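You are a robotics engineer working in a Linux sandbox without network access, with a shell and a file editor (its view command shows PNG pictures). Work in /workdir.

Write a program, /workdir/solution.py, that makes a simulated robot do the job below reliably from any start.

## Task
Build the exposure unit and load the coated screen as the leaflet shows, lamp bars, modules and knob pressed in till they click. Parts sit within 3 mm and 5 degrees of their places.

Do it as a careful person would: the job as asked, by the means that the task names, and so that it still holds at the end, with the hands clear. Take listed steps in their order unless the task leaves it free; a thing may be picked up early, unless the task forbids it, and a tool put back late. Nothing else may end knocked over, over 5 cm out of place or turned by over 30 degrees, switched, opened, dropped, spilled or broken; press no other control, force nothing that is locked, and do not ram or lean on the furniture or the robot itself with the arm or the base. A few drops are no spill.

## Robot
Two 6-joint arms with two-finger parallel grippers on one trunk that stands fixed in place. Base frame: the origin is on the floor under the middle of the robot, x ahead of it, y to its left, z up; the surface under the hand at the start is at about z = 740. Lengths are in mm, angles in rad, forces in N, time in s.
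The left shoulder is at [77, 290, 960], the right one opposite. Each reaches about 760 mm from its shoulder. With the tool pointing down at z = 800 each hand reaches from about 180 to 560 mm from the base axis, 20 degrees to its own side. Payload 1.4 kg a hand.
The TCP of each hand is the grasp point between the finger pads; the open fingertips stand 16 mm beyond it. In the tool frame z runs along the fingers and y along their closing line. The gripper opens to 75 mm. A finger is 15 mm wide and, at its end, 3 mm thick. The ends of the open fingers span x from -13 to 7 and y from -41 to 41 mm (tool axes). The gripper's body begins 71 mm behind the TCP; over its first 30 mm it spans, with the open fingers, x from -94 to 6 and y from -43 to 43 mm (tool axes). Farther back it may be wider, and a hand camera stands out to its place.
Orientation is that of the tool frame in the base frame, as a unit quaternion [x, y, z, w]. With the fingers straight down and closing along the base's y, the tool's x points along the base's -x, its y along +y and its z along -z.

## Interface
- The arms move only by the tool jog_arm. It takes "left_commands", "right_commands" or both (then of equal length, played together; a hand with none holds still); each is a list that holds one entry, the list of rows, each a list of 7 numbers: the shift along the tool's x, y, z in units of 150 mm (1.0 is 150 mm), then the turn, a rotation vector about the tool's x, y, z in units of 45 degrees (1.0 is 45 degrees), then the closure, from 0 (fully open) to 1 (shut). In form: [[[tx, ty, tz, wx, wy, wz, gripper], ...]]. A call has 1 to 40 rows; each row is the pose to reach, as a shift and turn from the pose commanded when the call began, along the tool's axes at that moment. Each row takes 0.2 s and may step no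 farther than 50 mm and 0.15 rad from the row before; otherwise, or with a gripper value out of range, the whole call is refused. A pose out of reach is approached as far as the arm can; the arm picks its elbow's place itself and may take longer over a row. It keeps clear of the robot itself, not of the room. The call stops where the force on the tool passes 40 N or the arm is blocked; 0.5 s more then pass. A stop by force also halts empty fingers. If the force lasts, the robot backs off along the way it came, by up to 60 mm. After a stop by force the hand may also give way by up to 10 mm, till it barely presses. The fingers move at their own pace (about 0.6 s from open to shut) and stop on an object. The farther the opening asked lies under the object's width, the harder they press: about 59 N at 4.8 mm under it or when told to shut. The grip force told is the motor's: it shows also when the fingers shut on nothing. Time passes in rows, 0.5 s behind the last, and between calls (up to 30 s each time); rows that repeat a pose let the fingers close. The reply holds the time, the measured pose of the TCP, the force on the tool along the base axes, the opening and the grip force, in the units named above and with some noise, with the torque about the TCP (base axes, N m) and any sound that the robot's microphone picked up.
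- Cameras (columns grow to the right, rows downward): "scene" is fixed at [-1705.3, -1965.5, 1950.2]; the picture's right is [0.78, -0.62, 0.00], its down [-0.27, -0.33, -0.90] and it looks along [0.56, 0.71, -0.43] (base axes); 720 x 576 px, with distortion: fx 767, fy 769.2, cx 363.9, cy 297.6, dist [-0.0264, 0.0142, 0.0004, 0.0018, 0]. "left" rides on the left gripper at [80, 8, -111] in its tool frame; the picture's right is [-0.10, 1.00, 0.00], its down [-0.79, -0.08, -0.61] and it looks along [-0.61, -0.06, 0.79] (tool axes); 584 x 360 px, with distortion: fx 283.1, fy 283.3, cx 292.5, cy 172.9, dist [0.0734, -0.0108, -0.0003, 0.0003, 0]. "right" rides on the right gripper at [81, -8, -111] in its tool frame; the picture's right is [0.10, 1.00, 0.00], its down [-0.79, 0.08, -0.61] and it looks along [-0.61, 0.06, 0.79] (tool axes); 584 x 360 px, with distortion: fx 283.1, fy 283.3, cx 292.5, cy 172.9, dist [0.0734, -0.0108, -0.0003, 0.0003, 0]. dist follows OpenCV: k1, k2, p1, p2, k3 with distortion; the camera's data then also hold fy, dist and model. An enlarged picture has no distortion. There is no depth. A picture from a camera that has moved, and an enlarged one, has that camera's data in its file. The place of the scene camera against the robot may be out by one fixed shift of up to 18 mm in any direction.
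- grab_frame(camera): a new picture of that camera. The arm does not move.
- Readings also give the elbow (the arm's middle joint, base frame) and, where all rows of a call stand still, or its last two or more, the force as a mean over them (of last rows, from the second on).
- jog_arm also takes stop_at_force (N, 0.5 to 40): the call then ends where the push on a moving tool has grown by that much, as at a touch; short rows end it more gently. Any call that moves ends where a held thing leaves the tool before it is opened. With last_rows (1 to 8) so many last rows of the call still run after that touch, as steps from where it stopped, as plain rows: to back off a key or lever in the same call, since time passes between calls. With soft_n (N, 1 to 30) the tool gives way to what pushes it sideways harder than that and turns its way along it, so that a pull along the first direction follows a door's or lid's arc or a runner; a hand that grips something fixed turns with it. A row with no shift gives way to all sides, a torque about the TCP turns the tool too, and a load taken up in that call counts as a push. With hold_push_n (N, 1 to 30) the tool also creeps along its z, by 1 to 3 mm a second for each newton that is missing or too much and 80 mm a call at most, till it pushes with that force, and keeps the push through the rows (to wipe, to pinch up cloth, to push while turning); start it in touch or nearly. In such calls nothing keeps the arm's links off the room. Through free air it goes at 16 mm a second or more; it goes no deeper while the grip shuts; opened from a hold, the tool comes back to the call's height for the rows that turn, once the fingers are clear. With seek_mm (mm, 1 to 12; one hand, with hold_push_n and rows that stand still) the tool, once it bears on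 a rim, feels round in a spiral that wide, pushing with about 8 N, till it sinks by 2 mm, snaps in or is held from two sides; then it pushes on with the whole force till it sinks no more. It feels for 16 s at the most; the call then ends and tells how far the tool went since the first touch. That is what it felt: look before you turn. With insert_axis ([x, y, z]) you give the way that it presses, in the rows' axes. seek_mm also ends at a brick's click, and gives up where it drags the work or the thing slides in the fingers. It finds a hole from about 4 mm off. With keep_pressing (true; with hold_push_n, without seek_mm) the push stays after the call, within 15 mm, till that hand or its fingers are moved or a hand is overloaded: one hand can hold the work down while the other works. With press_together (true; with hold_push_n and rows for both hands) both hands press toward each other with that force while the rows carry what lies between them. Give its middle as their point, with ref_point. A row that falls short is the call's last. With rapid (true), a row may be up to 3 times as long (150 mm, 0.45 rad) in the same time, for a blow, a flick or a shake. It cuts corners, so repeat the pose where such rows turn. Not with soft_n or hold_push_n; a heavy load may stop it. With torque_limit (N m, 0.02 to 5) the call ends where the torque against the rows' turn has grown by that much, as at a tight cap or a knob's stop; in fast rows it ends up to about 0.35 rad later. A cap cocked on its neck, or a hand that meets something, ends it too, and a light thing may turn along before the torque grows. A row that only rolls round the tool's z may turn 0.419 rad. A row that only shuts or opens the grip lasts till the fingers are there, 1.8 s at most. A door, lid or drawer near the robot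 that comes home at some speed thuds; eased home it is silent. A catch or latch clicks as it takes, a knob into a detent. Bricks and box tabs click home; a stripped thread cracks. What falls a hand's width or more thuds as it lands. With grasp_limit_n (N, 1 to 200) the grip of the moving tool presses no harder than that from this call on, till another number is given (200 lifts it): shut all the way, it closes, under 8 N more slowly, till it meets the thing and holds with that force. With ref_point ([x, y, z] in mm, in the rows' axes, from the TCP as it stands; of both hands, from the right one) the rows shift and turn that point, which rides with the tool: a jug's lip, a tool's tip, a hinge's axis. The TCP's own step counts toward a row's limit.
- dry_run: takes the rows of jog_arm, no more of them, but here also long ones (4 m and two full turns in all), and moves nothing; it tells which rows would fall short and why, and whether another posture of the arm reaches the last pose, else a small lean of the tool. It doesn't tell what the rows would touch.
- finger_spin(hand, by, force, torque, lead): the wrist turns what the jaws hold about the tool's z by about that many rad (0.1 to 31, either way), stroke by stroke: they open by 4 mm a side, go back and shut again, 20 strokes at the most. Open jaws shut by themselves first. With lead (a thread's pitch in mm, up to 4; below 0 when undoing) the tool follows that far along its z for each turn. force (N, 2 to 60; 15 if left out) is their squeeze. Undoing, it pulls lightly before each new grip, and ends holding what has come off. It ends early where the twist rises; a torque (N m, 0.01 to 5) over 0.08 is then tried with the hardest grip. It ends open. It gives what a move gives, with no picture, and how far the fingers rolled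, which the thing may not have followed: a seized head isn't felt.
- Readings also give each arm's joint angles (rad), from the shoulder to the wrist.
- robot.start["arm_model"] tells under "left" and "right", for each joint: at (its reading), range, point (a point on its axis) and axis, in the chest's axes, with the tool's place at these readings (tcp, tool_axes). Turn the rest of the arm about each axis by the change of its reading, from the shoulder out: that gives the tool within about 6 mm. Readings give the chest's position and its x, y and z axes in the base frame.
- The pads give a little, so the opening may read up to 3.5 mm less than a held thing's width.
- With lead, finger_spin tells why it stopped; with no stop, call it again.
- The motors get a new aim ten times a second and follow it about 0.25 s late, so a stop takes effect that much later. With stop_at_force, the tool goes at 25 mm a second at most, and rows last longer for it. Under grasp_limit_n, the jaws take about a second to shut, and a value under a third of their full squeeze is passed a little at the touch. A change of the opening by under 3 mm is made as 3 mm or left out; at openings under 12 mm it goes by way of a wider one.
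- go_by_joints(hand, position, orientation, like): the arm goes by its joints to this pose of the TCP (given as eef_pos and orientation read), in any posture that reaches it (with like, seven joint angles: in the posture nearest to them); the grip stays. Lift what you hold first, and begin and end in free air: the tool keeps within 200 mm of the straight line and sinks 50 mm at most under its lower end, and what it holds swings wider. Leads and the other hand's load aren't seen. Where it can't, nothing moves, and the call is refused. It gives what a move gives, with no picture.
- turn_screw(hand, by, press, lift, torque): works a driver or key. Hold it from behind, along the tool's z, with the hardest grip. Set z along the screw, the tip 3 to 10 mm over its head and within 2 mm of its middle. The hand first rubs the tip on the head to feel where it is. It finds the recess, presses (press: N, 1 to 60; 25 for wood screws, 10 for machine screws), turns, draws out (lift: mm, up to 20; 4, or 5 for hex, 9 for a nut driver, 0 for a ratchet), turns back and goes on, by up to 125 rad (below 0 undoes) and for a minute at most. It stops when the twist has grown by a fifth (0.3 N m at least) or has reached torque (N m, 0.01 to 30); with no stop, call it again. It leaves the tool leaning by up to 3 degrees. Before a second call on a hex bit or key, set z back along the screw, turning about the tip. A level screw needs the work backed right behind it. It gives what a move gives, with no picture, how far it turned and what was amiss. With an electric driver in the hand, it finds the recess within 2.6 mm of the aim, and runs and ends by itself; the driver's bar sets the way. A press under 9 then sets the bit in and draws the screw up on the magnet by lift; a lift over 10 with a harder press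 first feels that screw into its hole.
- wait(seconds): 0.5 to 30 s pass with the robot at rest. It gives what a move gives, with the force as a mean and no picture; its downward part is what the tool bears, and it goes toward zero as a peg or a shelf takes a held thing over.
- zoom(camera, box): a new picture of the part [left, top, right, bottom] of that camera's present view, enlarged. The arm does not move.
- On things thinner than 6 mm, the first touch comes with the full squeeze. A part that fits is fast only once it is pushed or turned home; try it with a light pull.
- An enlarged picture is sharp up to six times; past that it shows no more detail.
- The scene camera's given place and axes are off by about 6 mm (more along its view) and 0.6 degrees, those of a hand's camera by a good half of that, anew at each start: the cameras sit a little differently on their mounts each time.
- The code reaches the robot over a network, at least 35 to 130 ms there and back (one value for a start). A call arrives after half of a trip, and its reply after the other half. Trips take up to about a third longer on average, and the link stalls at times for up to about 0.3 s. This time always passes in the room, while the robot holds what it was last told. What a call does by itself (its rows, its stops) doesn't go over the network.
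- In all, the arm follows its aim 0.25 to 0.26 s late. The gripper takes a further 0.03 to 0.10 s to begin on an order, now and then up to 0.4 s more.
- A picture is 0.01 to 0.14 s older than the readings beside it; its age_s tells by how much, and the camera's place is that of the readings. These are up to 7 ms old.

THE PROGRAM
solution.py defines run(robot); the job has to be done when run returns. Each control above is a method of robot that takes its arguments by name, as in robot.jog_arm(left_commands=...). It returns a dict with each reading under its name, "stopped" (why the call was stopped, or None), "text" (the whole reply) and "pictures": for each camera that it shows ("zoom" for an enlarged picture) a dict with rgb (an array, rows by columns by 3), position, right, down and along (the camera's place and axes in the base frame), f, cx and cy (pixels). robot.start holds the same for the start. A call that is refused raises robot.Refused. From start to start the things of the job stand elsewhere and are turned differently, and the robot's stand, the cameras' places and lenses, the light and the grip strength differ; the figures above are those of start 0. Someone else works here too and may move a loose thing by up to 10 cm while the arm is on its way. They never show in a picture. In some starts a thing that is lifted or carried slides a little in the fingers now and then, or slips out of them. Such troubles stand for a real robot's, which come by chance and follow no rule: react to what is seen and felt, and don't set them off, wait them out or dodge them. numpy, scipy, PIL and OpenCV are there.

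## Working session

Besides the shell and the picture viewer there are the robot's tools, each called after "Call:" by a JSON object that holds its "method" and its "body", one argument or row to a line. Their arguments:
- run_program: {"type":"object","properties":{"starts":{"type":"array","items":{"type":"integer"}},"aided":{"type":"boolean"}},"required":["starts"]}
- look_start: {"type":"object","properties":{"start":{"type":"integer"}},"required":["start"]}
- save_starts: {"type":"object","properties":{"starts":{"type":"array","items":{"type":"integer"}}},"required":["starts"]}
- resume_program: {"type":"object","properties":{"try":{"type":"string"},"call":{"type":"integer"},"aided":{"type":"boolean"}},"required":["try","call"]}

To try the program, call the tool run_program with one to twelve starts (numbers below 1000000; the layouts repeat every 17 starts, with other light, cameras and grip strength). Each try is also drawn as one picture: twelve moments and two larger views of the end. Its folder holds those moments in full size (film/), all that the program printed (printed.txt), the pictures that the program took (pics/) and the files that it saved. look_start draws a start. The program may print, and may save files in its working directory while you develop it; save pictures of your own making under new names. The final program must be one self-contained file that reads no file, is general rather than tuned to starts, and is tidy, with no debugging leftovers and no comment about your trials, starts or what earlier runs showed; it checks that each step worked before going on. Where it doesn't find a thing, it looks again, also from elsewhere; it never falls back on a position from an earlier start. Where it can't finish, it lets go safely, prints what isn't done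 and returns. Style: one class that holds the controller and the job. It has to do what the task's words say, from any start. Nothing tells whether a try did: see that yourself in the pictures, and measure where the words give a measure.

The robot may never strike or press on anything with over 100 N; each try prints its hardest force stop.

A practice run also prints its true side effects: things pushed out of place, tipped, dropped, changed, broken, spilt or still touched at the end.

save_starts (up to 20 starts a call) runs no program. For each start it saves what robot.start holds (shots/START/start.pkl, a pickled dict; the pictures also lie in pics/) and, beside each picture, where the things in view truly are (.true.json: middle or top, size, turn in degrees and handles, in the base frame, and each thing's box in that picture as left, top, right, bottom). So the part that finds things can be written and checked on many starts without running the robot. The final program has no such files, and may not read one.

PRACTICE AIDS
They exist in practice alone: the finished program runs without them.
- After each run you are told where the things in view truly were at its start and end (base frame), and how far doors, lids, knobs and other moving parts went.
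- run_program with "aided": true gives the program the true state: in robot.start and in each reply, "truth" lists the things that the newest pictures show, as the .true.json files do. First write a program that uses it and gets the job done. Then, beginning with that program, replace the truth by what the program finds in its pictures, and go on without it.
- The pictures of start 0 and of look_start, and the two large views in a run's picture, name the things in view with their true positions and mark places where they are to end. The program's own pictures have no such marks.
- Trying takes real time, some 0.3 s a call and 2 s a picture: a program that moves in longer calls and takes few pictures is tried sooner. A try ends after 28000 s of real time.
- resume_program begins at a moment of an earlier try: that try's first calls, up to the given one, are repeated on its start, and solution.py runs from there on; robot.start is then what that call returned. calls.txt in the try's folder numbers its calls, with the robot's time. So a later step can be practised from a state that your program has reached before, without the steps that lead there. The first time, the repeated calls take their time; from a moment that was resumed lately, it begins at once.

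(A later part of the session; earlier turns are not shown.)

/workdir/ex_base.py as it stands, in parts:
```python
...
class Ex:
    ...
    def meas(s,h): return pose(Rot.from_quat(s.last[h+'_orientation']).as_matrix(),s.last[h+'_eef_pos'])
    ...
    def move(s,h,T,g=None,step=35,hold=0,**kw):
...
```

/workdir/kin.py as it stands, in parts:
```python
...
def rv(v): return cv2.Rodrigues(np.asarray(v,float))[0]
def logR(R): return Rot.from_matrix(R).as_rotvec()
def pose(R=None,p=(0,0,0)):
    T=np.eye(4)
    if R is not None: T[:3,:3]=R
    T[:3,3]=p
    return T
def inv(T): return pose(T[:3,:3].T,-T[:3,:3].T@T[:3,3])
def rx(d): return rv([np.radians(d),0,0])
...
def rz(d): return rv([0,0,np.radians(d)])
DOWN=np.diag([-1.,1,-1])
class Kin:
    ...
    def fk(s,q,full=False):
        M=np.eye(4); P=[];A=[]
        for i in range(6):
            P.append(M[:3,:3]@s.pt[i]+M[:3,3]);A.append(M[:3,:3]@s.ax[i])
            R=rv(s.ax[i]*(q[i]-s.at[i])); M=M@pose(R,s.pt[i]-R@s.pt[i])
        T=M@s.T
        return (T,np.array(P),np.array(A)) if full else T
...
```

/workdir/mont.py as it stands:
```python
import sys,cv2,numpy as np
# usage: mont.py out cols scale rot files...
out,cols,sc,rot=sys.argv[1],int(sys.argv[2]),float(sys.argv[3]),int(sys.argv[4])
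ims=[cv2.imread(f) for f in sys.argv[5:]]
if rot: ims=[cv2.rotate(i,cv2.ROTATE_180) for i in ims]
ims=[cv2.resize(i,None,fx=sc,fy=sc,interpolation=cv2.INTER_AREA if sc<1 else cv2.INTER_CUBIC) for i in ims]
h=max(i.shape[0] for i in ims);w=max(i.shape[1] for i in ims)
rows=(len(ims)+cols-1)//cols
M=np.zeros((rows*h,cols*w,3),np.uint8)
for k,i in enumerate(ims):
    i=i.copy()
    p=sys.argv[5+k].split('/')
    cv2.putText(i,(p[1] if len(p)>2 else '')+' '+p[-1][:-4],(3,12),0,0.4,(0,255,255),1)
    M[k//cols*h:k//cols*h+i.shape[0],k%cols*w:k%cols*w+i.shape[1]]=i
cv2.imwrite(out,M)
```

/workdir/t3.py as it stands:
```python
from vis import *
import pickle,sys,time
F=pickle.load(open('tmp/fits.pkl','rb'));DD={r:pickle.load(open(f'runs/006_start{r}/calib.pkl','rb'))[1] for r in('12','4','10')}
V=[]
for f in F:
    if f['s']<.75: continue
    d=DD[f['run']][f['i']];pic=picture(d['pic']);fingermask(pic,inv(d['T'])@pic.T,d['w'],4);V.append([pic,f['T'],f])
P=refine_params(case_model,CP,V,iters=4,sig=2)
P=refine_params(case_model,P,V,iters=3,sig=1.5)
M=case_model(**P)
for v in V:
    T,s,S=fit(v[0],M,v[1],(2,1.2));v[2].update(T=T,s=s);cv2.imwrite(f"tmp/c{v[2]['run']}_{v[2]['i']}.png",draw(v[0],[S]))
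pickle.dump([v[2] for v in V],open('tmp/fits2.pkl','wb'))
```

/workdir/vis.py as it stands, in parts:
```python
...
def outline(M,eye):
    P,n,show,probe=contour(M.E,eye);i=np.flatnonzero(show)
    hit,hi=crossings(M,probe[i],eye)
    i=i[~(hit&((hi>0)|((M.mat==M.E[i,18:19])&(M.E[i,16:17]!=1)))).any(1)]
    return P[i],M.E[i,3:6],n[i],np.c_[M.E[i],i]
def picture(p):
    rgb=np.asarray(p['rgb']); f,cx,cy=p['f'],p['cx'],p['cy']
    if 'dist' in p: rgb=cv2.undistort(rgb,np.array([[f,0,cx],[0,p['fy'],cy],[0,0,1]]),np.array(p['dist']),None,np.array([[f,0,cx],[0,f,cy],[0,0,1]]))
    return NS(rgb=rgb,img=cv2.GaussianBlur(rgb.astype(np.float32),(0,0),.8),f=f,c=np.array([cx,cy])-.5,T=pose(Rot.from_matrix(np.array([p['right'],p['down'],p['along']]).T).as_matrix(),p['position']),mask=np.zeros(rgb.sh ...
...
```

View /workdir/m.png

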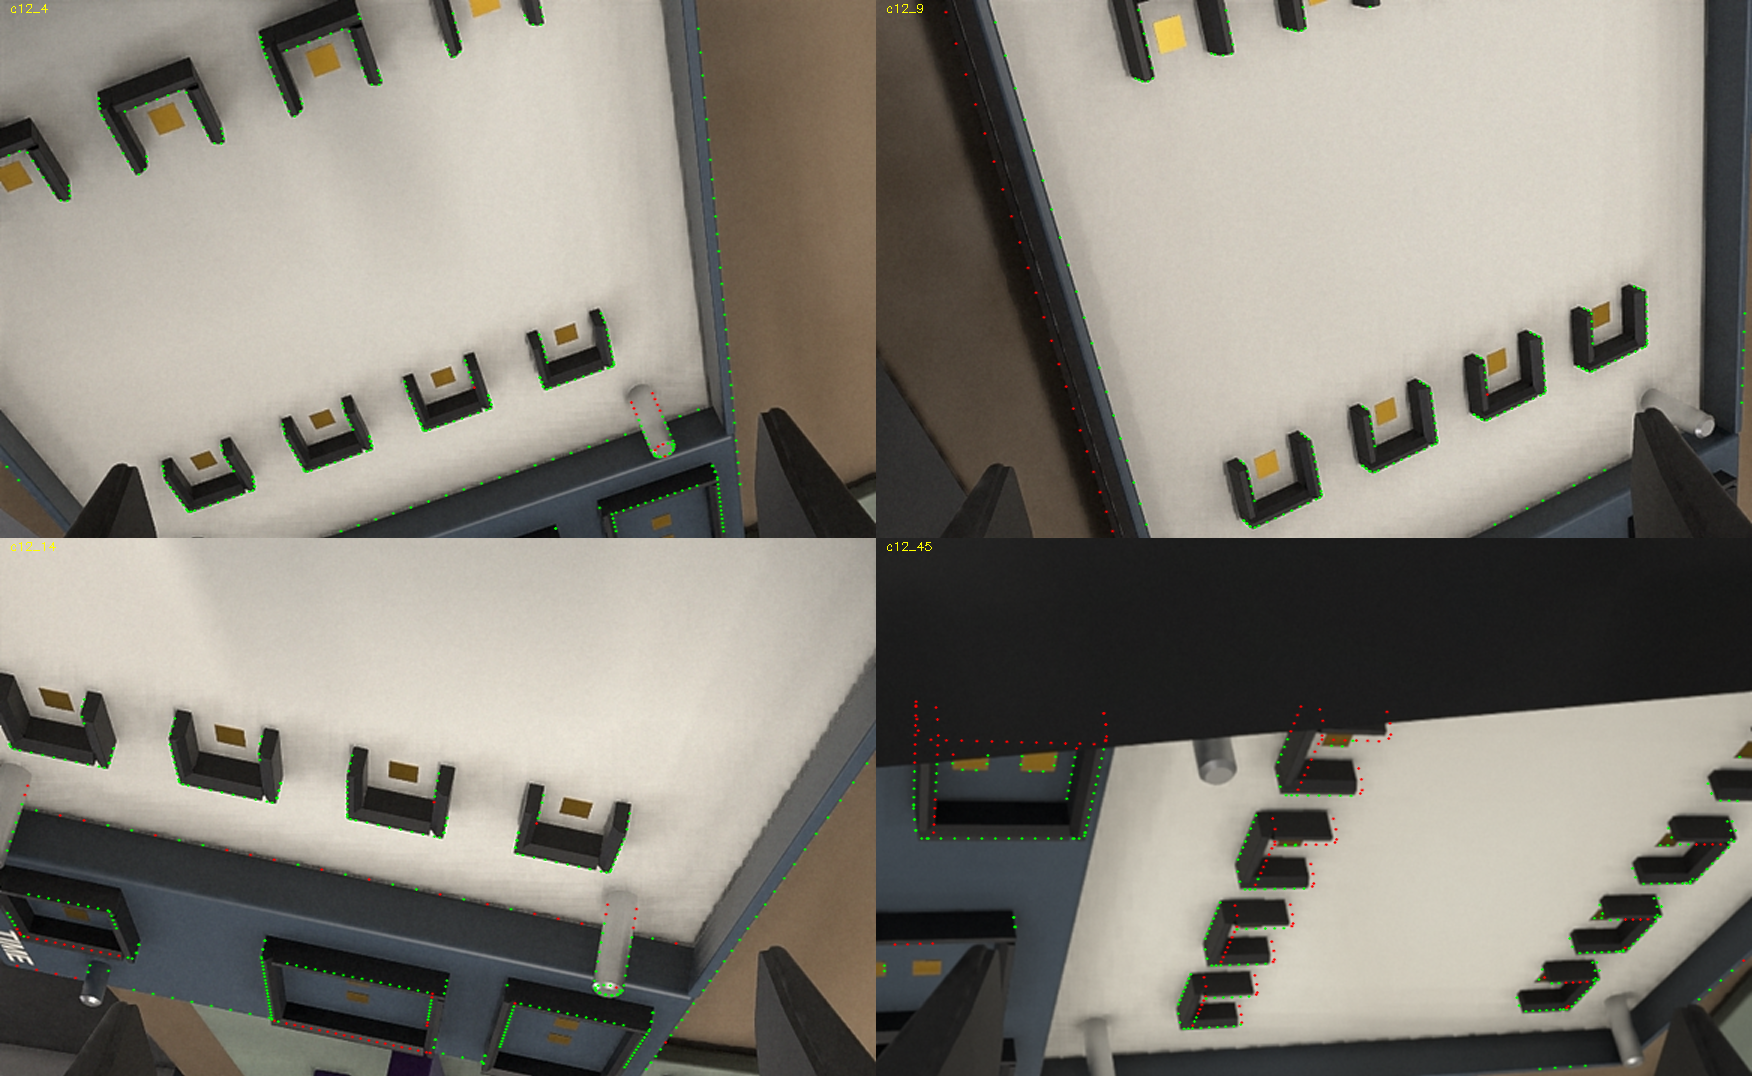

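```bash
cd /workdir; export OMP_NUM_THREADS=1 OPENBLAS_NUM_THREADS=1; sed -i 's/hit&((hi>0)|/hit\&((hi>.004)|/; s/zd=23.5/zd=23/; s/h2=5.4/h2=6.3/' vis.py; time python3 t3.py
cat > t4.py <<'E'
from vis import *
import pickle
from scipy.optimize import least_squares
np.set_printoptions(precision=2,suppress=True,linewidth=170)
F=pickle.load(open('tmp/fits2.pkl','rb'))
for run in('12','4','10'):
  st,D=pickle.load(open(f'runs/006_start{run}/calib.pkl','rb'))
  for h in('left','right'):
    K=Kin(st,h);print(run,h);rows=[]
    for f in F:
        d=D[f['i']]
        if f['run']!=run or d['h']!=h or f['s']<.85: continue
        pic=picture(d['pic']);C=inv(d['T'])@pic.T
        T=f['W']@inv(f['T'])@inv(C)
        e=np.r_[T[:3,3]-d['T'][:3,3],logR(T[:3,:3]@d['T'][:3,:3].T)]
        Fk,P,A=K.fk(d['q'],True);J=np.vstack([np.cross(A,Fk[:3,3]-P).T,A.T])
        ec=np.r_[d['T'][:3,3]-d['cmd'][:3,3],logR(d['T'][:3,:3]@d['cmd'][:3,:3].T)]
        if run=='12': print(f['i'],e[:3],np.degrees(np.linalg.solve(J,e)),d['q'],ec[:3])
        rows.append(np.r_[e[:3],np.degrees(np.linalg.solve(J,e)),Fk[:3,3]-d['T'][:3,3]])
    print('mean',np.mean(rows,0),'\nsd',np.std(rows,0))
E
python3 t4.py
```

```text
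[0.58813525 0.96892718]
[0.53605473 0.97033626]
[0.53181396 0.97018444]
[0.53032616 0.97005606]
zf=9.96, zd=23.93, zr=23.20, xk=62.65, tr=2.88, xb=-39.97, p=36.06, xp=52.06, pw=6.15, pz=0.05, g=0.46, t=2.89, h=6.57, c=1.20, ch=1.62, sl=16.69, sx=54.97, el=20.55, xs=82.22, ys=-62.07, xf=100.29, yf=11.98, xd=100.27, yd=68.19, dp=6.05, g2=0.41, t2=2.91, h2=5.33, px=85.99, py=71.08, pr=3.37, ph=33.18, kx=122.24, ky=-62.20, kr=2.70, kh=34.96, tc=2.89, tk=2.26
[0.49328457 0.96173718]
[0.48916956 0.96148483]
[0.48885772 0.96157892]
zf=9.59, zd=23.59, zr=22.86, xk=62.74, tr=2.88, xb=-39.95, p=36.05, xp=52.06, pw=6.12, pz=-0.01, g=0.46, t=2.90, h=6.61, c=1.39, ch=1.63, sl=16.68, sx=54.98, el=20.57, xs=82.26, ys=-62.06, xf=100.33, yf=11.98, xd=100.33, yd=68.17, dp=6.04, g2=0.39, t2=3.00, h2=5.45, px=86.00, py=71.07, pr=3.41, ph=32.69, kx=122.26, ky=-62.23, kr=2.83, kh=34.59, tc=2.93, tk=2.37
12 left
0 [-7.46  8.88  7.2 ] [-0.6  -2.14  1.46  1.68  0.34 -1.63] [0.37 0.57 1.63 0.87 1.   0.44] [-2.09 -0.38  1.49]
1 [ 6.1  13.14  7.54] [-1.69 -0.6  -0.78  2.57  0.59 -2.41] [ 0.79  0.48  1.61  1.    1.52 -1.26] [-0.47  1.08 -1.88]
2 [-6.16 15.33  1.09] [-1.9  -2.33  1.41  2.54 -0.5  -3.16] [ 0.53 -0.09  2.32  0.49  1.18 -0.37] [ 0.23 -0.95 -1.35]
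3 [ 1.6  14.1   5.46] [-2.09 -0.42 -0.99  3.01 -0.27 -2.94] [ 0.45  0.24  1.81  0.85  1.26 -1.44] [-2.79 -1.74 -0.83]
4 [ 1.81 13.99  5.5 ] [-2.01 -0.39 -1.03  3.04 -0.1  -3.11] [ 0.45  0.24  1.81  0.85  1.26 -1.44] [-2.79 -1.74 -0.83]
5 [-9.5  10.68  0.58] [ 1.2  -1.88  2.05  1.15  1.05 -0.01] [1.14 0.18 1.97 0.7  1.96 0.69] [0.59 0.27 0.4 ]
6 [-4.93 10.14  7.86] [-0.89 -2.12  0.94  1.78  0.46 -1.78] [0.42 0.39 1.72 1.05 1.07 0.  ] [-0.28 -0.18  0.52]
7 [-8.41 15.9  -1.43] [-0.82 -2.95  2.4   1.83 -0.29 -1.72] [ 0.81 -0.09  2.45  0.17  1.57  0.04] [ 0.09  0.57 -0.44]
8 [-0.97 14.62  6.09] [-0.58 -2.52  1.09  2.56  0.48 -1.51] [ 1.17 -0.02  2.26  0.58  2.   -0.69] [ 0.56 -0.14 -0.63]
9 [-1.39 14.57  6.05] [-0.41 -2.5   1.14  2.55  0.68 -1.36] [ 1.17 -0.02  2.26  0.58  2.   -0.69] [ 0.56 -0.14 -0.63]
10 [-10.59   4.76   1.05] [ 1.46 -1.23  0.92  1.51  1.21 -0.22] [1.   0.28 2.06 0.41 1.85 1.27] [ 0.24 -2.3   2.61]
11 [-3.2  14.65  5.11] [ 0.24 -2.07  1.99  1.95  0.79 -0.66] [ 1.31  0.32  2.14  0.47  2.24 -0.43] [ 2.76 -5.66 -2.72]
12 [-8.55  9.74  6.1 ] [-1.19 -2.17  1.3   2.28 -0.11 -2.55] [0.2  0.35 1.95 0.7  0.86 0.19] [-12.35  14.26 -14.33]
13 [ 2.19 17.27  0.87] [-2.1  -0.   -0.35  2.98  0.23 -3.58] [ 0.41  0.66  1.51  0.91  0.91 -1.08] [-0.68 20.42 -7.85]
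14 [ 2.9  18.03  0.46] [-2.29  0.09 -0.36  2.93  0.09 -3.64] [ 0.41  0.66  1.51  0.91  0.91 -1.08] [-0.68 20.42 -7.85]
15 [-8.75  6.92  4.6 ] [ 0.81 -1.88  1.47  1.15  0.76 -0.21] [0.92 0.36 1.78 0.84 1.74 0.81] [ 7.48 -0.1   2.4 ]
16 [-8.08  7.52  6.08] [ 0.17 -2.37  2.05  0.71  0.68 -0.75] [0.65 0.53 1.54 0.87 1.38 0.6 ] [ 7.19 11.54  0.61]
17 [-9.24 14.42  0.48] [-1.16 -2.82  2.45  1.53 -0.36 -2.14] [ 0.57  0.08  2.4   0.12  1.33 -0.11] [ -7.52   1.57 -10.81]
18 [ 1.88 15.98  5.55] [-1.6  -1.36  0.73  1.91  0.57 -2.32] [ 0.67  0.52  1.51  1.02  1.26 -0.69] [ 3.38 15.13 -4.06]
19 [ 1.7  16.61  4.75] [-1.74 -1.6   1.28  1.44  0.36 -2.44] [ 0.67  0.52  1.51  1.02  1.26 -0.69] [ 3.38 15.13 -4.06]
21 [-7.93  7.91  6.35] [ 0.39 -2.24  2.34  0.55  0.53 -0.56] [0.85 0.65 1.47 0.97 1.76 0.36] [ 3.45  4.   -0.09]
22 [2.37 9.56 9.17] [-0.72 -0.85 -0.28  1.97  0.69 -1.21] [ 0.92  0.76  1.09  1.31  1.83 -0.94] [10.84 22.17 -5.11]
23 [-5.35 14.89  3.66] [-1.86 -2.05  1.18  2.19 -0.34 -3.06] [ 0.44  0.1   2.05  0.71  1.22 -0.48] [-11.52  11.39 -14.9 ]
24 [-5.19 14.8   3.58] [-1.84 -2.04  1.19  2.12 -0.28 -2.98] [ 0.44  0.1   2.05  0.71  1.22 -0.48] [-11.52  11.39 -14.9 ]
25 [-11.07  11.43   0.94] [-0.59 -3.53  2.37  1.92  0.12 -1.71] [ 0.52 -0.06  2.58  0.05  1.28  0.49] [-7.02 -1.25 -7.94]
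26 [7.5  7.57 9.35] [-1.03 -0.14 -1.5   2.22  0.87 -1.32] [ 0.99  0.9   1.03  1.32  1.85 -1.28] [14.05 14.9   3.66]
27 [8.18 7.82 9.77] [-1.23 -0.18 -1.66  2.34  0.52 -1.66] [ 0.99  0.9   1.03  1.32  1.85 -1.28] [14.05 14.8   3.36]
28 [8.25 8.49 9.62] [-1.34 -0.39 -1.32  2.15  0.34 -1.76] [ 0.99  0.9   1.04  1.31  1.86 -1.28] [14.05 14.2   2.46]
29 [6.91 7.21 9.53] [-0.92 -0.07 -1.64  2.41  0.92 -1.33] [ 0.99  0.9   1.03  1.32  1.86 -1.28] [14.55 13.5   2.96]
30 [6.85 7.29 9.51] [-0.94 -0.14 -1.52  2.33  0.86 -1.37] [ 0.99  0.9   1.03  1.32  1.86 -1.28] [14.55 13.5   2.96]
mean [-1.95 11.81  5.08 -0.91 -1.5   0.61  2.04  0.36 -1.84  0.16 -0.17 -0.05] 
sd [6.29 3.72 3.26 0.98 1.03 1.37 0.63 0.46 0.99 0.26 0.19 0.23]
12 right
31 [ 1.08 -1.43 -8.2 ] [-1.09  1.74 -0.05 -1.02 -1.39  1.94] [ 0.59 -0.05  2.46  0.11  1.4  -1.15] [ 0.13 -2.31  2.13]
32 [  0.76  -2.6  -10.7 ] [-1.27  0.88  1.19 -1.91 -1.51  1.45] [ 0.96  0.07  2.13  0.63  1.73 -0.88] [-0.17 -0.48  0.67]
33 [  2.42  -5.21 -12.1 ] [-1.36  1.36  0.3  -0.78 -1.44  1.49] [ 0.99  0.45  1.84  0.54  1.86 -0.78] [-1.43 -2.46  1.02]
34 [ 0.8  -1.45 -7.16] [-0.92  1.42 -0.01 -0.4  -1.06  1.66] [ 0.66  0.34  1.83  0.75  1.22 -0.37] [ 1.92  1.89 -1.55]
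35 [ 0.63 -1.3  -7.37] [-0.88  1.39  0.08 -0.51 -1.03  1.72] [ 0.66  0.34  1.83  0.75  1.22 -0.37] [ 1.92  1.89 -1.55]
36 [ 1.39 -4.23 -7.27] [-2.07  0.91  1.16 -0.85 -1.98  0.65] [ 0.7  -0.27  2.37  0.59  1.45  1.1 ] [1.65 2.03 0.92]
37 [ 3.49 -3.51 -7.11] [-1.33  0.95  0.47 -0.59 -1.18  1.78] [0.66 0.87 1.15 1.27 1.36 0.6 ] [-1.93 -1.49 -0.22]
38 [ 2.54 -3.08 -8.5 ] [-1.46  0.63  1.22 -1.11 -1.14  1.8 ] [0.76 0.49 1.35 1.35 1.53 0.13] [ 1.17  0.25 -1.45]
39 [ 2.77 -3.62 -7.65] [-1.22  0.73  0.86 -0.71 -0.98  1.78] [0.72 0.85 1.1  1.36 1.49 0.72] [ 0.08 -0.68  1.38]
40 [ 2.29 -3.9  -7.65] [-1.19  0.23  1.66 -1.32 -0.96  1.75] [0.72 0.85 1.1  1.36 1.49 0.72] [ 0.08 -0.68  1.38]
41 [ 2.9  -5.89 -7.73] [-1.41  1.2   0.35 -0.   -1.48  1.5 ] [0.59 0.75 1.37 0.99 1.29 1.27] [-1.08 -0.31 -2.89]
42 [ 3.08 -4.13 -8.1 ] [-1.84  1.36  0.27 -0.48 -1.68  1.2 ] [0.81 0.18 2.   0.64 1.56 0.26] [ 0.98  0.6  -1.7 ]
43 [ 1.24  0.31 -5.46] [-0.69  1.03  0.03 -0.94 -1.14  2.53] [ 0.4   0.58  1.51  1.07  1.08 -0.9 ] [-1.83  0.64  0.78]
46 [ 1.79 -1.71 -5.  ] [-1.22  1.85  0.05 -0.81 -1.64  1.16] [0.28 0.1  2.35 0.29 1.02 0.71] [-1.54  1.04 -1.29]
47 [ 1.99 -4.33 -7.54] [-1.77  1.05  0.54 -0.63 -1.58  1.32] [0.76 0.19 1.98 0.71 1.53 0.05] [ 0.2   0.82 -0.17]
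48 [ 2.44 -0.35 -7.41] [-0.73  1.26 -0.12 -0.79 -0.72  2.19] [ 0.61  0.83  1.19  1.22  1.15 -0.34] [-1.23 -0.13  0.25]
49 [-1.4   2.16 -6.4 ] [-0.06  1.37  0.07 -1.15 -1.16  3.07] [ 0.32  0.02  2.4   0.27  1.06 -1.82] [ 0.68  1.04 -0.03]
50 [-0.83  1.6  -5.45] [-0.23  1.31 -0.1  -0.83 -1.25  2.63] [ 0.32  0.02  2.4   0.27  1.06 -1.82] [ 0.68  1.04 -0.03]
51 [ 2.01 -3.68 -6.98] [-1.49  1.07  0.52 -0.47 -1.24  1.38] [0.68 0.26 1.83 0.87 1.41 0.26] [ 0.26 -2.03  1.1 ]
52 [ 2.02 -5.96 -8.76] [-1.86  0.43  1.54 -0.82 -1.82  0.94] [ 0.92 -0.    2.05  0.79  1.67  1.42] [1.57 0.73 0.44]
53 [-0.43  0.63 -5.51] [-0.43  0.43  0.76 -1.25 -1.32  2.66] [ 0.43  0.75  1.09  1.38  1.09 -1.51] [-1.34  2.34  1.95]
54 [ 3.33 -1.85 -4.98] [-0.98  1.49 -0.78  0.15 -0.97  1.59] [ 0.47  0.79  1.32  1.09  1.04 -0.06] [ 1.36 -1.68 -2.07]
55 [ 3.43 -2.26 -5.57] [-1.08  1.53 -0.67  0.05 -1.06  1.7 ] [ 0.47  0.79  1.32  1.09  1.04 -0.06] [ 1.36 -1.68 -2.07]
56 [  1.15  -2.4  -10.1 ] [-0.95  0.86  0.87 -1.18 -1.07  2.41] [ 0.74  0.9   0.84  1.53  1.46 -0.81] [ -7.69 -17.81 -45.03]
57 [ 2.93 -9.01 -9.83] [-1.74  0.01  2.25 -1.42 -1.88  1.13] [1.06 0.51 1.66 0.91 1.86 1.8 ] [-2.9  87.29 -6.21]
58 [ 2.55 -9.28 -9.95] [-1.71  0.02  2.26 -1.29 -1.9   1.41] [1.06 0.51 1.66 0.91 1.86 1.8 ] [-3.   87.39 -6.11]
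59 [  2.68  -9.21 -10.09] [-1.72  0.04  2.27 -1.34 -1.89  1.41] [1.06 0.51 1.66 0.91 1.86 1.8 ] [-3.3  86.59 -6.91]
60 [  2.72  -9.16 -10.13] [-1.72  0.08  2.21 -1.31 -1.89  1.38] [1.06 0.51 1.67 0.91 1.86 1.8 ] [-3.2  86.29 -7.51]
61 [  2.74  -9.15 -10.17] [-1.69  0.11  2.18 -1.28 -1.81  1.42] [1.06 0.51 1.67 0.91 1.86 1.8 ] [-3.2  86.29 -7.51]
mean [ 1.88 -3.59 -7.89 -1.25  0.92  0.74 -0.86 -1.38  1.69  0.23  0.   -0.11] 
sd [1.24 3.21 1.86 0.49 0.54 0.89 0.46 0.35 0.54 0.28 0.22 0.25]
4 left
mean [ 1.87 -1.09 -7.19  0.13  0.68  0.81 -1.8   0.05 -1.52  0.04 -0.33 -0.02] 
sd [1.5  1.86 0.74 0.35 0.47 0.47 0.5  0.18 0.49 0.3  0.24 0.36]
4 right
mean [  2.64  -5.59 -14.25   0.45   2.63  -1.51   1.38   2.92  -3.     0.08  -0.18  -0.16] 
sd [2.37 3.73 1.99 0.53 0.4  0.98 0.77 0.4  0.6  0.23 0.3  0.38]
10 left
mean [-3.56  0.46 -2.83  0.45 -1.77  3.73 -3.04  0.58 -0.15 -0.11 -0.03 -0.11] 
sd [1.43 1.85 1.33 0.39 1.39 2.75 1.55 0.3  0.35 0.28 0.31 0.28]
10 right
mean [  0.77  -6.   -10.61  -1.5    1.02   0.71  -0.57  -2.33   0.89  -0.07   0.08   0.01] 
sd [2.04 2.31 3.31 0.38 0.99 2.01 1.36 0.33 0.35 0.31 0.29 0.28]
real	1m21.910s
user	1m18.482s
sys	0m3.499s
```

```bash
cd /workdir; export OMP_NUM_THREADS=1 OPENBLAS_NUM_THREADS=1
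cat > t5.py <<'E'
from vis import *
import pickle
from scipy.optimize import least_squares
np.set_printoptions(precision=1,suppress=True,linewidth=170)
F=pickle.load(open('tmp/fits2.pkl','rb'))
def X(v): return pose(rv(np.radians(v[3:])),v[:3])
for run in('12','4','10'):
  st,D=pickle.load(open(f'runs/006_start{run}/calib.pkl','rb'))
  for h in('left','right'):
    K=Kin(st,h);obs=[]
    for f in F:
        d=D[f['i']]
        if f['run']!=run or d['h']!=h or f['s']<.9 or not 400<d['pic']['f']<500: continue
        pic=picture(d['pic']);C=inv(d['T'])@pic.T
        obs.append((d['q'],inv(K.fk(d['q']))@d['T'],C,f['W']@inv(f['T'])))
    def res(x,sd):
        r=[]
        for q,dT,C,Tc in obs:
            T=X(x[12:18])@K.fk(q+np.radians(x[:6]))@dT@C@X(x[6:12])
            E=inv(Tc@pose(None,[0,-60,250]))@T@pose(None,[0,-60,250])
            r.append(np.r_[E[:3,3]/.7,np.degrees(logR(E[:3,:3]))/.2])
        return np.r_[np.ravel(r),x/sd]
    print(run,h,len(obs),C[:3,3])
    for nm,sd in(('joint+cam',[2]*6+[3,3,5,.4,.4,.4]+[1,1,.5,.05,.05,.3]),('joint+CAM',[2]*6+[8,8,8,4,4,4]+[1,1,.5,.05,.05,.3]),('all',[2]*6+[8,8,8,4,4,4]+[8,8,8,1,1,1])):
        s=least_squares(res,np.zeros(18),args=(np.array(sd),),loss='soft_l1')
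        r=s.fun[:-18].reshape(-1,6)
        print('  ',nm,s.x[:6],s.x[6:12],s.x[12:],'res',np.median(np.abs(r),0)*1.5*[.7,.7,.7,.2,.2,.2])
E
python3 t5.py
```

```text
12 left 21 [  76.2    7.3 -105.4]
   joint+cam [-1.9  0.2  1.4 -0.4  0.2 -1.2] [ -1.4   0.7 -14.8  -0.   -0.2  -0. ] [ 1.4  0.6 -0.   0.  -0.3 -1.5] res [0.7 0.9 0.6 0.3 0.2 0.2]
   joint+CAM [-1.9  0.2  1.4 -0.4  0.2 -0.3] [  0.6   0.6 -14.8  -0.   -0.7   0.7] [ 1.4  0.6 -0.   0.  -0.3 -1.5] res [0.7 0.9 0.6 0.3 0.2 0.2]
   all [-0.5  0.5  1.1 -0.2 -0.1 -0.3] [  0.4   0.6 -15.4  -0.1  -0.6   0.3] [18.4  4.1 -3.   0.2 -1.  -0.5] res [1.  0.4 0.4 0.1 0.2 0.2]
12 right 20 [  80.3   -8.6 -111.5]
   joint+cam [-1.2  0.2  1.  -0.4 -1.6  1.7] [-1.4 -0.2  4.2  0.1 -0.4 -0.1] [ 0.8 -1.3 -0.2 -0.  -0.   0.2] res [0.8 0.8 0.7 0.2 0.2 0.3]
   joint+CAM [-1.2  0.2  1.  -0.4 -1.6  0.4] [ 1.3 -0.2  4.3  0.1 -1.2  0.9] [ 0.8 -1.3 -0.2 -0.  -0.   0.2] res [0.8 0.8 0.7 0.2 0.2 0.3]
   all [-0.8  0.1  0.9 -0.3 -1.9  0.5] [ 1.9  0.1  3.9  0.1 -1.3  1.2] [ 7.6 -8.9 -3.6 -0.4 -0.3  0.2] res [0.7 0.7 0.8 0.2 0.1 0.3]
4 left 21 [  79.9    7.4 -110.5]
   joint+cam [-0.5 -0.3  1.4 -1.1  0.  -1.9] [-0.2 -1.7  5.  -0.3 -0.4 -0.2] [ 0.2 -0.3 -0.2  0.2 -0.  -0.1] res [0.6 0.9 0.8 0.2 0.2 0.2]
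   joint+CAM [-0.5 -0.3  1.4 -1.1  0.  -0.8] [ 2.2 -1.8  5.  -0.3 -1.1  0.7] [ 0.2 -0.3 -0.2  0.2 -0.  -0.1] res [0.6 0.9 0.8 0.2 0.2 0.2]
   all [-0.5 -0.   1.2 -1.  -0.2 -0.7] [ 2.6 -1.5  4.8 -0.3 -1.1  0.6] [ 6.4  3.4 -2.7  0.4 -0.4 -0.2] res [0.6 0.5 0.7 0.1 0.1 0.1]
4 right 15 [  80.3   -8.9 -111.5]
   joint+cam [-0.2  0.4  0.9  1.2  2.8 -2.7] [ 0.1 -1.8  7.6 -0.   0.1 -0. ] [ 0.9 -0.3  0.  -0.  -0.   0.8] res [0.8 1.2 0.5 0.2 0.1 0.2]
   joint+CAM [-0.2  0.4  0.9  1.2  2.8 -1.2] [-3.  -1.9  7.6 -0.   1.  -1.2] [ 0.9 -0.3  0.  -0.  -0.   0.8] res [0.8 1.2 0.5 0.2 0.1 0.2]
   all [ 0.4  0.2  1.   1.3  2.2 -0.9] [-2.9 -1.7  7.3 -0.   0.8 -0.9] [ 15.4 -14.   -5.5  -0.7  -0.7   0.7] res [0.7 1.1 0.4 0.1 0.1 0.3]
10 left 22 [  80.9    6.8 -110.8]
   joint+cam [-0.4 -0.1  1.1 -1.8 -0.1 -0.9] [-1.6 -3.6 -2.2 -0.2  0.1  0.2] [-0.   0.2 -0.1  0.1 -0.2  0. ] res [0.5 1.  0.5 0.2 0.1 0.1]
   joint+CAM [-0.4 -0.1  1.1 -1.8 -0.1 -0.3] [-0.3 -3.7 -2.2 -0.2 -0.3  0.6] [-0.   0.2 -0.1  0.1 -0.2  0. ] res [0.5 1.  0.5 0.2 0.1 0.1]
   all [-0.5  0.2  0.9 -1.7 -0.4 -0.2] [ 0.  -3.2 -2.5 -0.2 -0.3  0.4] [ 6.3  5.6 -2.7  0.4 -0.7 -0.2] res [0.8 0.5 0.5 0.1 0.1 0.1]
10 right 21 [  80.8   -7.6 -112.1]
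   joint+cam [-1.5  0.2  0.9  0.1 -2.2  1.3] [-2.  -5.4  2.3 -0.1  0.   0.2] [ 1.4 -2.9 -0.2 -0.  -0.   0.5] res [1.3 0.7 0.5 0.1 0.2 0.2]
   joint+CAM [-1.5  0.2  0.9  0.1 -2.2  0.4] [-0.1 -5.5  2.4 -0.1 -0.5  0.9] [ 1.4 -3.  -0.2 -0.  -0.   0.5] res [1.3 0.7 0.5 0.1 0.2 0.2]
   all [-0.8  0.2  0.7  0.3 -2.7  0.6] [ 0.6 -4.7  1.8 -0.  -0.8  1.4] [ 14.9 -17.6  -6.7  -0.7  -0.6   0.3] res [0.7 0.7 0.3 0.1 0.2 0.1]
```

```bash
cd /workdir
cat > ex3.py <<'E'
def run(robot):
    e=Ex(robot); D=[]
    def rec(h,r): D.append(dict(h=h,pic=list(r['pictures'].values())[0],q=e.q(h),T=e.meas(h),cmd=e.cmd[h].copy(),w=e.last[h+'_width']))
    def extra(r): return [l for l in r['text'].split('\n') if not l.startswith(('left_','right_','chest','time_s','left joints','right joints'))]
    sc=robot.start['pictures']['scene']
    def scene(h):
        P=(e.meas(h)@[0,0,-110,1])[:3]-sc['position']; z=P@sc['along']; u=sc['cx']+sc['f']*(P@sc['right'])/z; v=sc['cy']+sc['f']*(P@sc['down'])/z
        rec(h,robot.zoom(camera='scene',box=[int(u-75),int(v-60),int(u+75),int(v+60)]))
    h='right'
    for R in (rx(42)@DOWN,rx(40)@rz(-90)@DOWN,rx(-30)@rz(90)@DOWN, rx(-48)@DOWN):
        e.move(h,pose(R,[330,-330,950]),hold=1); print(extra(e.last),e.q(h)); scene(h)
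    rec(h,robot.grab_frame(camera='scene'))
    e.move(h,pose(DOWN,[380,-100,880]))
    T=e.cmd[h].copy()
    for ax in range(3):
      out=[]
      for d in (.5,1,1.5,2,3,4,3,2,1,0,-1,-2,0):
        U=T.copy();U[ax,3]+=d;e.move(h,U);out.append(e.meas(h)[:3,3]-T[:3,3])
      print(np.array(out).T)
    e.move(h,pose(DOWN,[620,-100,880])); print(extra(e.last),e.meas(h)[:3,3])
    e.move(h,pose(DOWN,[570,-100,880])); print(extra(e.last),e.meas(h)[:3,3])
    e.cmd[h]=e.meas(h)
    r=robot.dry_run(right_commands=[[[1,0,0,0,0,0,0],[1.5,0,0,0,0,0,0],[2,0,0,0,0,0,0],[-1,0,0,0,0,0,0]]]); print({k:v for k,v in r.items() if k!='truth'})
    for z in (900,850,800):
      for y in (-300,-100):
        e.move(h,pose(DOWN,[400,y,z+30*(z==800)]))
        r=robot.dry_run(right_commands=[[[k*10/150,0,.2*(z==800),0,0,0,0] for k in range(25)]]); print(y,z,r['text'][:200])
    pickle.dump((robot.start,D),open('hand.pkl','wb'))
E
cat kin.py ex_base.py ex3.py > solution.py
```

```text
(no output)
```

Call:
{"method": "run_program", "body": {
  "starts": [2],
  "aided": true
}}

```text
start 2: the program ran to its end; ended at 58 s after 64 calls; force stops 0; side effects: none; picture: runs/007_start2/film.png
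truly, at the start (base frame, mm): exposure unit case middle [490.0, 104.0, 759.0], turned -89.0 degrees; corner post middle [311.0, 461.0, 771.0], turned 98.0 degrees; corner post middle [453.0, 388.0, 780.0], turned -59.0 degrees; corner post middle [343.0, 234.0, 748.0], turned 0.0 degrees; corner post middle [499.0, 310.0, 780.0], turned -92.0 degrees; framed glass pane middle [626.0, 487.0, 755.0], turned 155.0 degrees; coated screen middle [419.0, 506.0, 758.0], turned 90.0 degrees; pressure pad middle [610.0, -150.0, 780.0], turned -84.0 degrees; ring weight middle [687.0, -323.0, 758.0], turned -16.0 degrees; lamp bar middle [526.0, -159.0, 757.0], turned -84.0 degrees; lamp bar middle [482.0, -163.0, 757.0], turned -84.0 degrees; lamp bar middle [335.0, -79.0, 754.0], turned -60.0 degrees; lamp bar middle [356.0, -218.0, 757.0], turned -8.0 degrees; lamp driver middle [554.0, -324.0, 764.0], turned -25.0 degrees; cooling fan middle [474.0, -294.0, 758.0], turned -84.0 degrees; switch module middle [376.0, -327.0, 760.0], turned -176.0 degrees
truly, at the end (base frame, mm): exposure unit case middle [490.0, 104.0, 759.0], turned -89.0 degrees; corner post middle [311.0, 461.0, 771.0], turned 98.0 degrees; corner post middle [453.0, 388.0, 780.0], turned -59.0 degrees; corner post middle [343.0, 234.0, 748.0], turned 0.0 degrees; framed glass pane middle [626.0, 487.0, 755.0], turned 155.0 degrees; coated screen middle [419.0, 506.0, 758.0], turned 90.0 degrees; pressure pad middle [610.0, -150.0, 780.0], turned -84.0 degrees; ring weight middle [687.0, -323.0, 758.0], turned -16.0 degrees; lamp bar middle [526.0, -159.0, 757.0], turned -84.0 degrees; lamp bar middle [482.0, -163.0, 757.0], turned -84.0 degrees; lamp bar middle [335.0, -79.0, 754.0], turned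 -60.0 degrees; lamp bar middle [356.0, -218.0, 757.0], turned -8.0 degrees; lamp driver middle [554.0, -324.0, 764.0], turned -25.0 degrees; cooling fan middle [474.0, -294.0, 758.0], turned -84.0 degrees; switch module middle [376.0, -327.0, 760.0], turned -176.0 degrees; timer knob middle [337.0, -307.0, 758.0], turned -82.0 degrees
  179.6  179.5  179.7]
 [-290.6 -290.6 -290.5 -291.3 -291.5 -293.3 -291.7 -292.2 -291.7 -290.7 -290.1 -290.2 -290.4]
 [ 128.   127.1  127.1  125.1  124.2  123.4  123.7  124.   123.8  123.9  123.7  123.5  123.1]]
[[ 179.6  180.   180.   180.4  181.3  181.8  181.8  181.5  180.3  180.1  178.7  178.7  179. ]
 [-290.5 -290.8 -290.6 -291.  -291.7 -292.  -292.1 -291.6 -290.9 -290.6 -290.  -290.  -290.2]
 [ 123.4  124.5  124.7  126.1  128.3  128.6  128.8  127.9  124.5  123.8  122.3  122.1  122.8]]
[[ 179.2  178.9  178.9  178.3  178.4  177.7  177.6  178.1  178.3  179.4  179.7  180.1  179.8]
 [-290.5 -291.  -291.  -291.5 -291.4 -291.8 -291.3 -290.9 -290.9 -290.7 -290.3 -289.7 -290.6]
 [ 122.8  123.4  123.4  123.8  123.6  123.5  123.6  123.9  123.7  124.3  124.3  124.1  124.3]]
["right hand out of reach, approached as far as the arm can: row 5 (row 5: the arm can't take that pose from this posture; short by 27.0 mm and 0.0 rad)"] [ 587.2 -496.1  917.2]
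[] [ 576.1 -458.9  944.7]
{'stopped': None, 'text': "right hand would fall short: row 4 (row 4: the arm can't take that pose from this posture; short by 99.0 mm and 0.0 rad; no clear posture reaches the last pose from here; it does with the tool turned by [0.087, -0.384, -0.332] rad about the base axes)", 'right hand would fall short': "row 4 (row 4: the arm can't take that pose from this posture; short by 99.0 mm and 0.0 rad; no clear posture reaches the last pose from here; it does with the tool turned by [0.087, -0.384, -0.332] rad about the base axes)", 'pictures': {}}
-300 900 right hand would fall short: row 20, 21, 22, 23, 24, 25 (row 20: the arm would meet the robot's body; short by 6.0 mm and 0.0 rad; no clear posture reaches the last pose from here; it does with the to
-100 900 every row is in reach
-300 850 right hand would fall short: row 19, 20, 21, 22, 23, 24, 25 (row 19: the arm would meet the robot's body; short by 9.0 mm and 0.0 rad; no clear posture reaches the last pose from here)
-100 850 right hand would fall short: row 25 (row 25: the arm would meet the robot's body; short by 11.0 mm and 0.0 rad; no clear posture reaches the last pose from here)
-300 800 right hand would fall short: row 21, 22, 23, 24, 25 (row 21: the arm would meet the robot's body; short by 13.0 mm and 0.0 rad; no clear posture reaches the last pose from here)
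-100 800 right hand would fall short: row 25 (row 25: the arm would meet the robot's body; short by 11.0 mm and 0.0 rad; no clear posture reaches the last pose from here)
```

```bash
cd /workdir; head -c 2500 runs/007_start2/printed.txt; P=runs/007_start2/pics; python3 mont.py m.png 3 0.85 0 $(ls $P/*.png | tail -n +4)
```

```text
[] [-0.43  0.41  1.65  1.44  0.93 -0.54]
[] [-0.56  0.36  1.81  1.39  0.99  0.88]
['right hand out of reach, approached as far as the arm can: row 3 (row 3: joint 4 at its end (1 is at the shoulder); short by 1.0 mm and 0.105 rad)'] [-0.49  0.5   1.63  1.51  1.09  0.64]
['right hand out of reach, approached as far as the arm can: row 1 (row 1: joint 4 at its end (1 is at the shoulder); short by 2.0 mm and 0.07 rad)'] [-0.49  0.5   1.64  1.51  1.09  0.69]
[[ 179.2  179.5  179.5  179.4  179.7  179.9  180.2  180.1  180.1  180.1  179.6  179.5  179.7]
 [-290.6 -290.6 -290.5 -291.3 -291.5 -293.3 -291.7 -292.2 -291.7 -290.7 -290.1 -290.2 -290.4]
 [ 128.   127.1  127.1  125.1  124.2  123.4  123.7  124.   123.8  123.9  123.7  123.5  123.1]]
[[ 179.6  180.   180.   180.4  181.3  181.8  181.8  181.5  180.3  180.1  178.7  178.7  179. ]
 [-290.5 -290.8 -290.6 -291.  -291.7 -292.  -292.1 -291.6 -290.9 -290.6 -290.  -290.  -290.2]
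 [ 123.4  124.5  124.7  126.1  128.3  128.6  128.8  127.9  124.5  123.8  122.3  122.1  122.8]]
[[ 179.2  178.9  178.9  178.3  178.4  177.7  177.6  178.1  178.3  179.4  179.7  180.1  179.8]
 [-290.5 -291.  -291.  -291.5 -291.4 -291.8 -291.3 -290.9 -290.9 -290.7 -290.3 -289.7 -290.6]
 [ 122.8  123.4  123.4  123.8  123.6  123.5  123.6  123.9  123.7  124.3  124.3  124.1  124.3]]
["right hand out of reach, approached as far as the arm can: row 5 (row 5: the arm can't take that pose from this posture; short by 27.0 mm and 0.0 rad)"] [ 587.2 -496.1  917.2]
[] [ 576.1 -458.9  944.7]
{'stopped': None, 'text': "right hand would fall short: row 4 (row 4: the arm can't take that pose from this posture; short by 99.0 mm and 0.0 rad; no clear posture reaches the last pose from here; it does with the tool turned by [0.087, -0.384, -0.332] rad about the base axes)", 'right hand would fall short': "row 4 (row 4: the arm can't take that pose from this posture; short by 99.0 mm and 0.0 rad; no clear posture reaches the last pose from here; it does with the tool turned by [0.087, -0.384, -0.332] rad about the base axes)", 'pictures': {}}
-300 900 right hand would fall short: row 20, 21, 22, 23, 24, 25 (row 20: the arm would meet the robot's body; short by 6.0 mm and 0.0 rad; no clear posture reaches the last pose from here; it does with the to
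-100 900 every row is in reach
-300 850 right hand would fall short: row 19, 20, 21, 22, 23, 24, 25 (row 19: the arm would meet the robot's body; short by 9.0 mm and 0.0 rad; no clear posture reaches the last pose from here)
```

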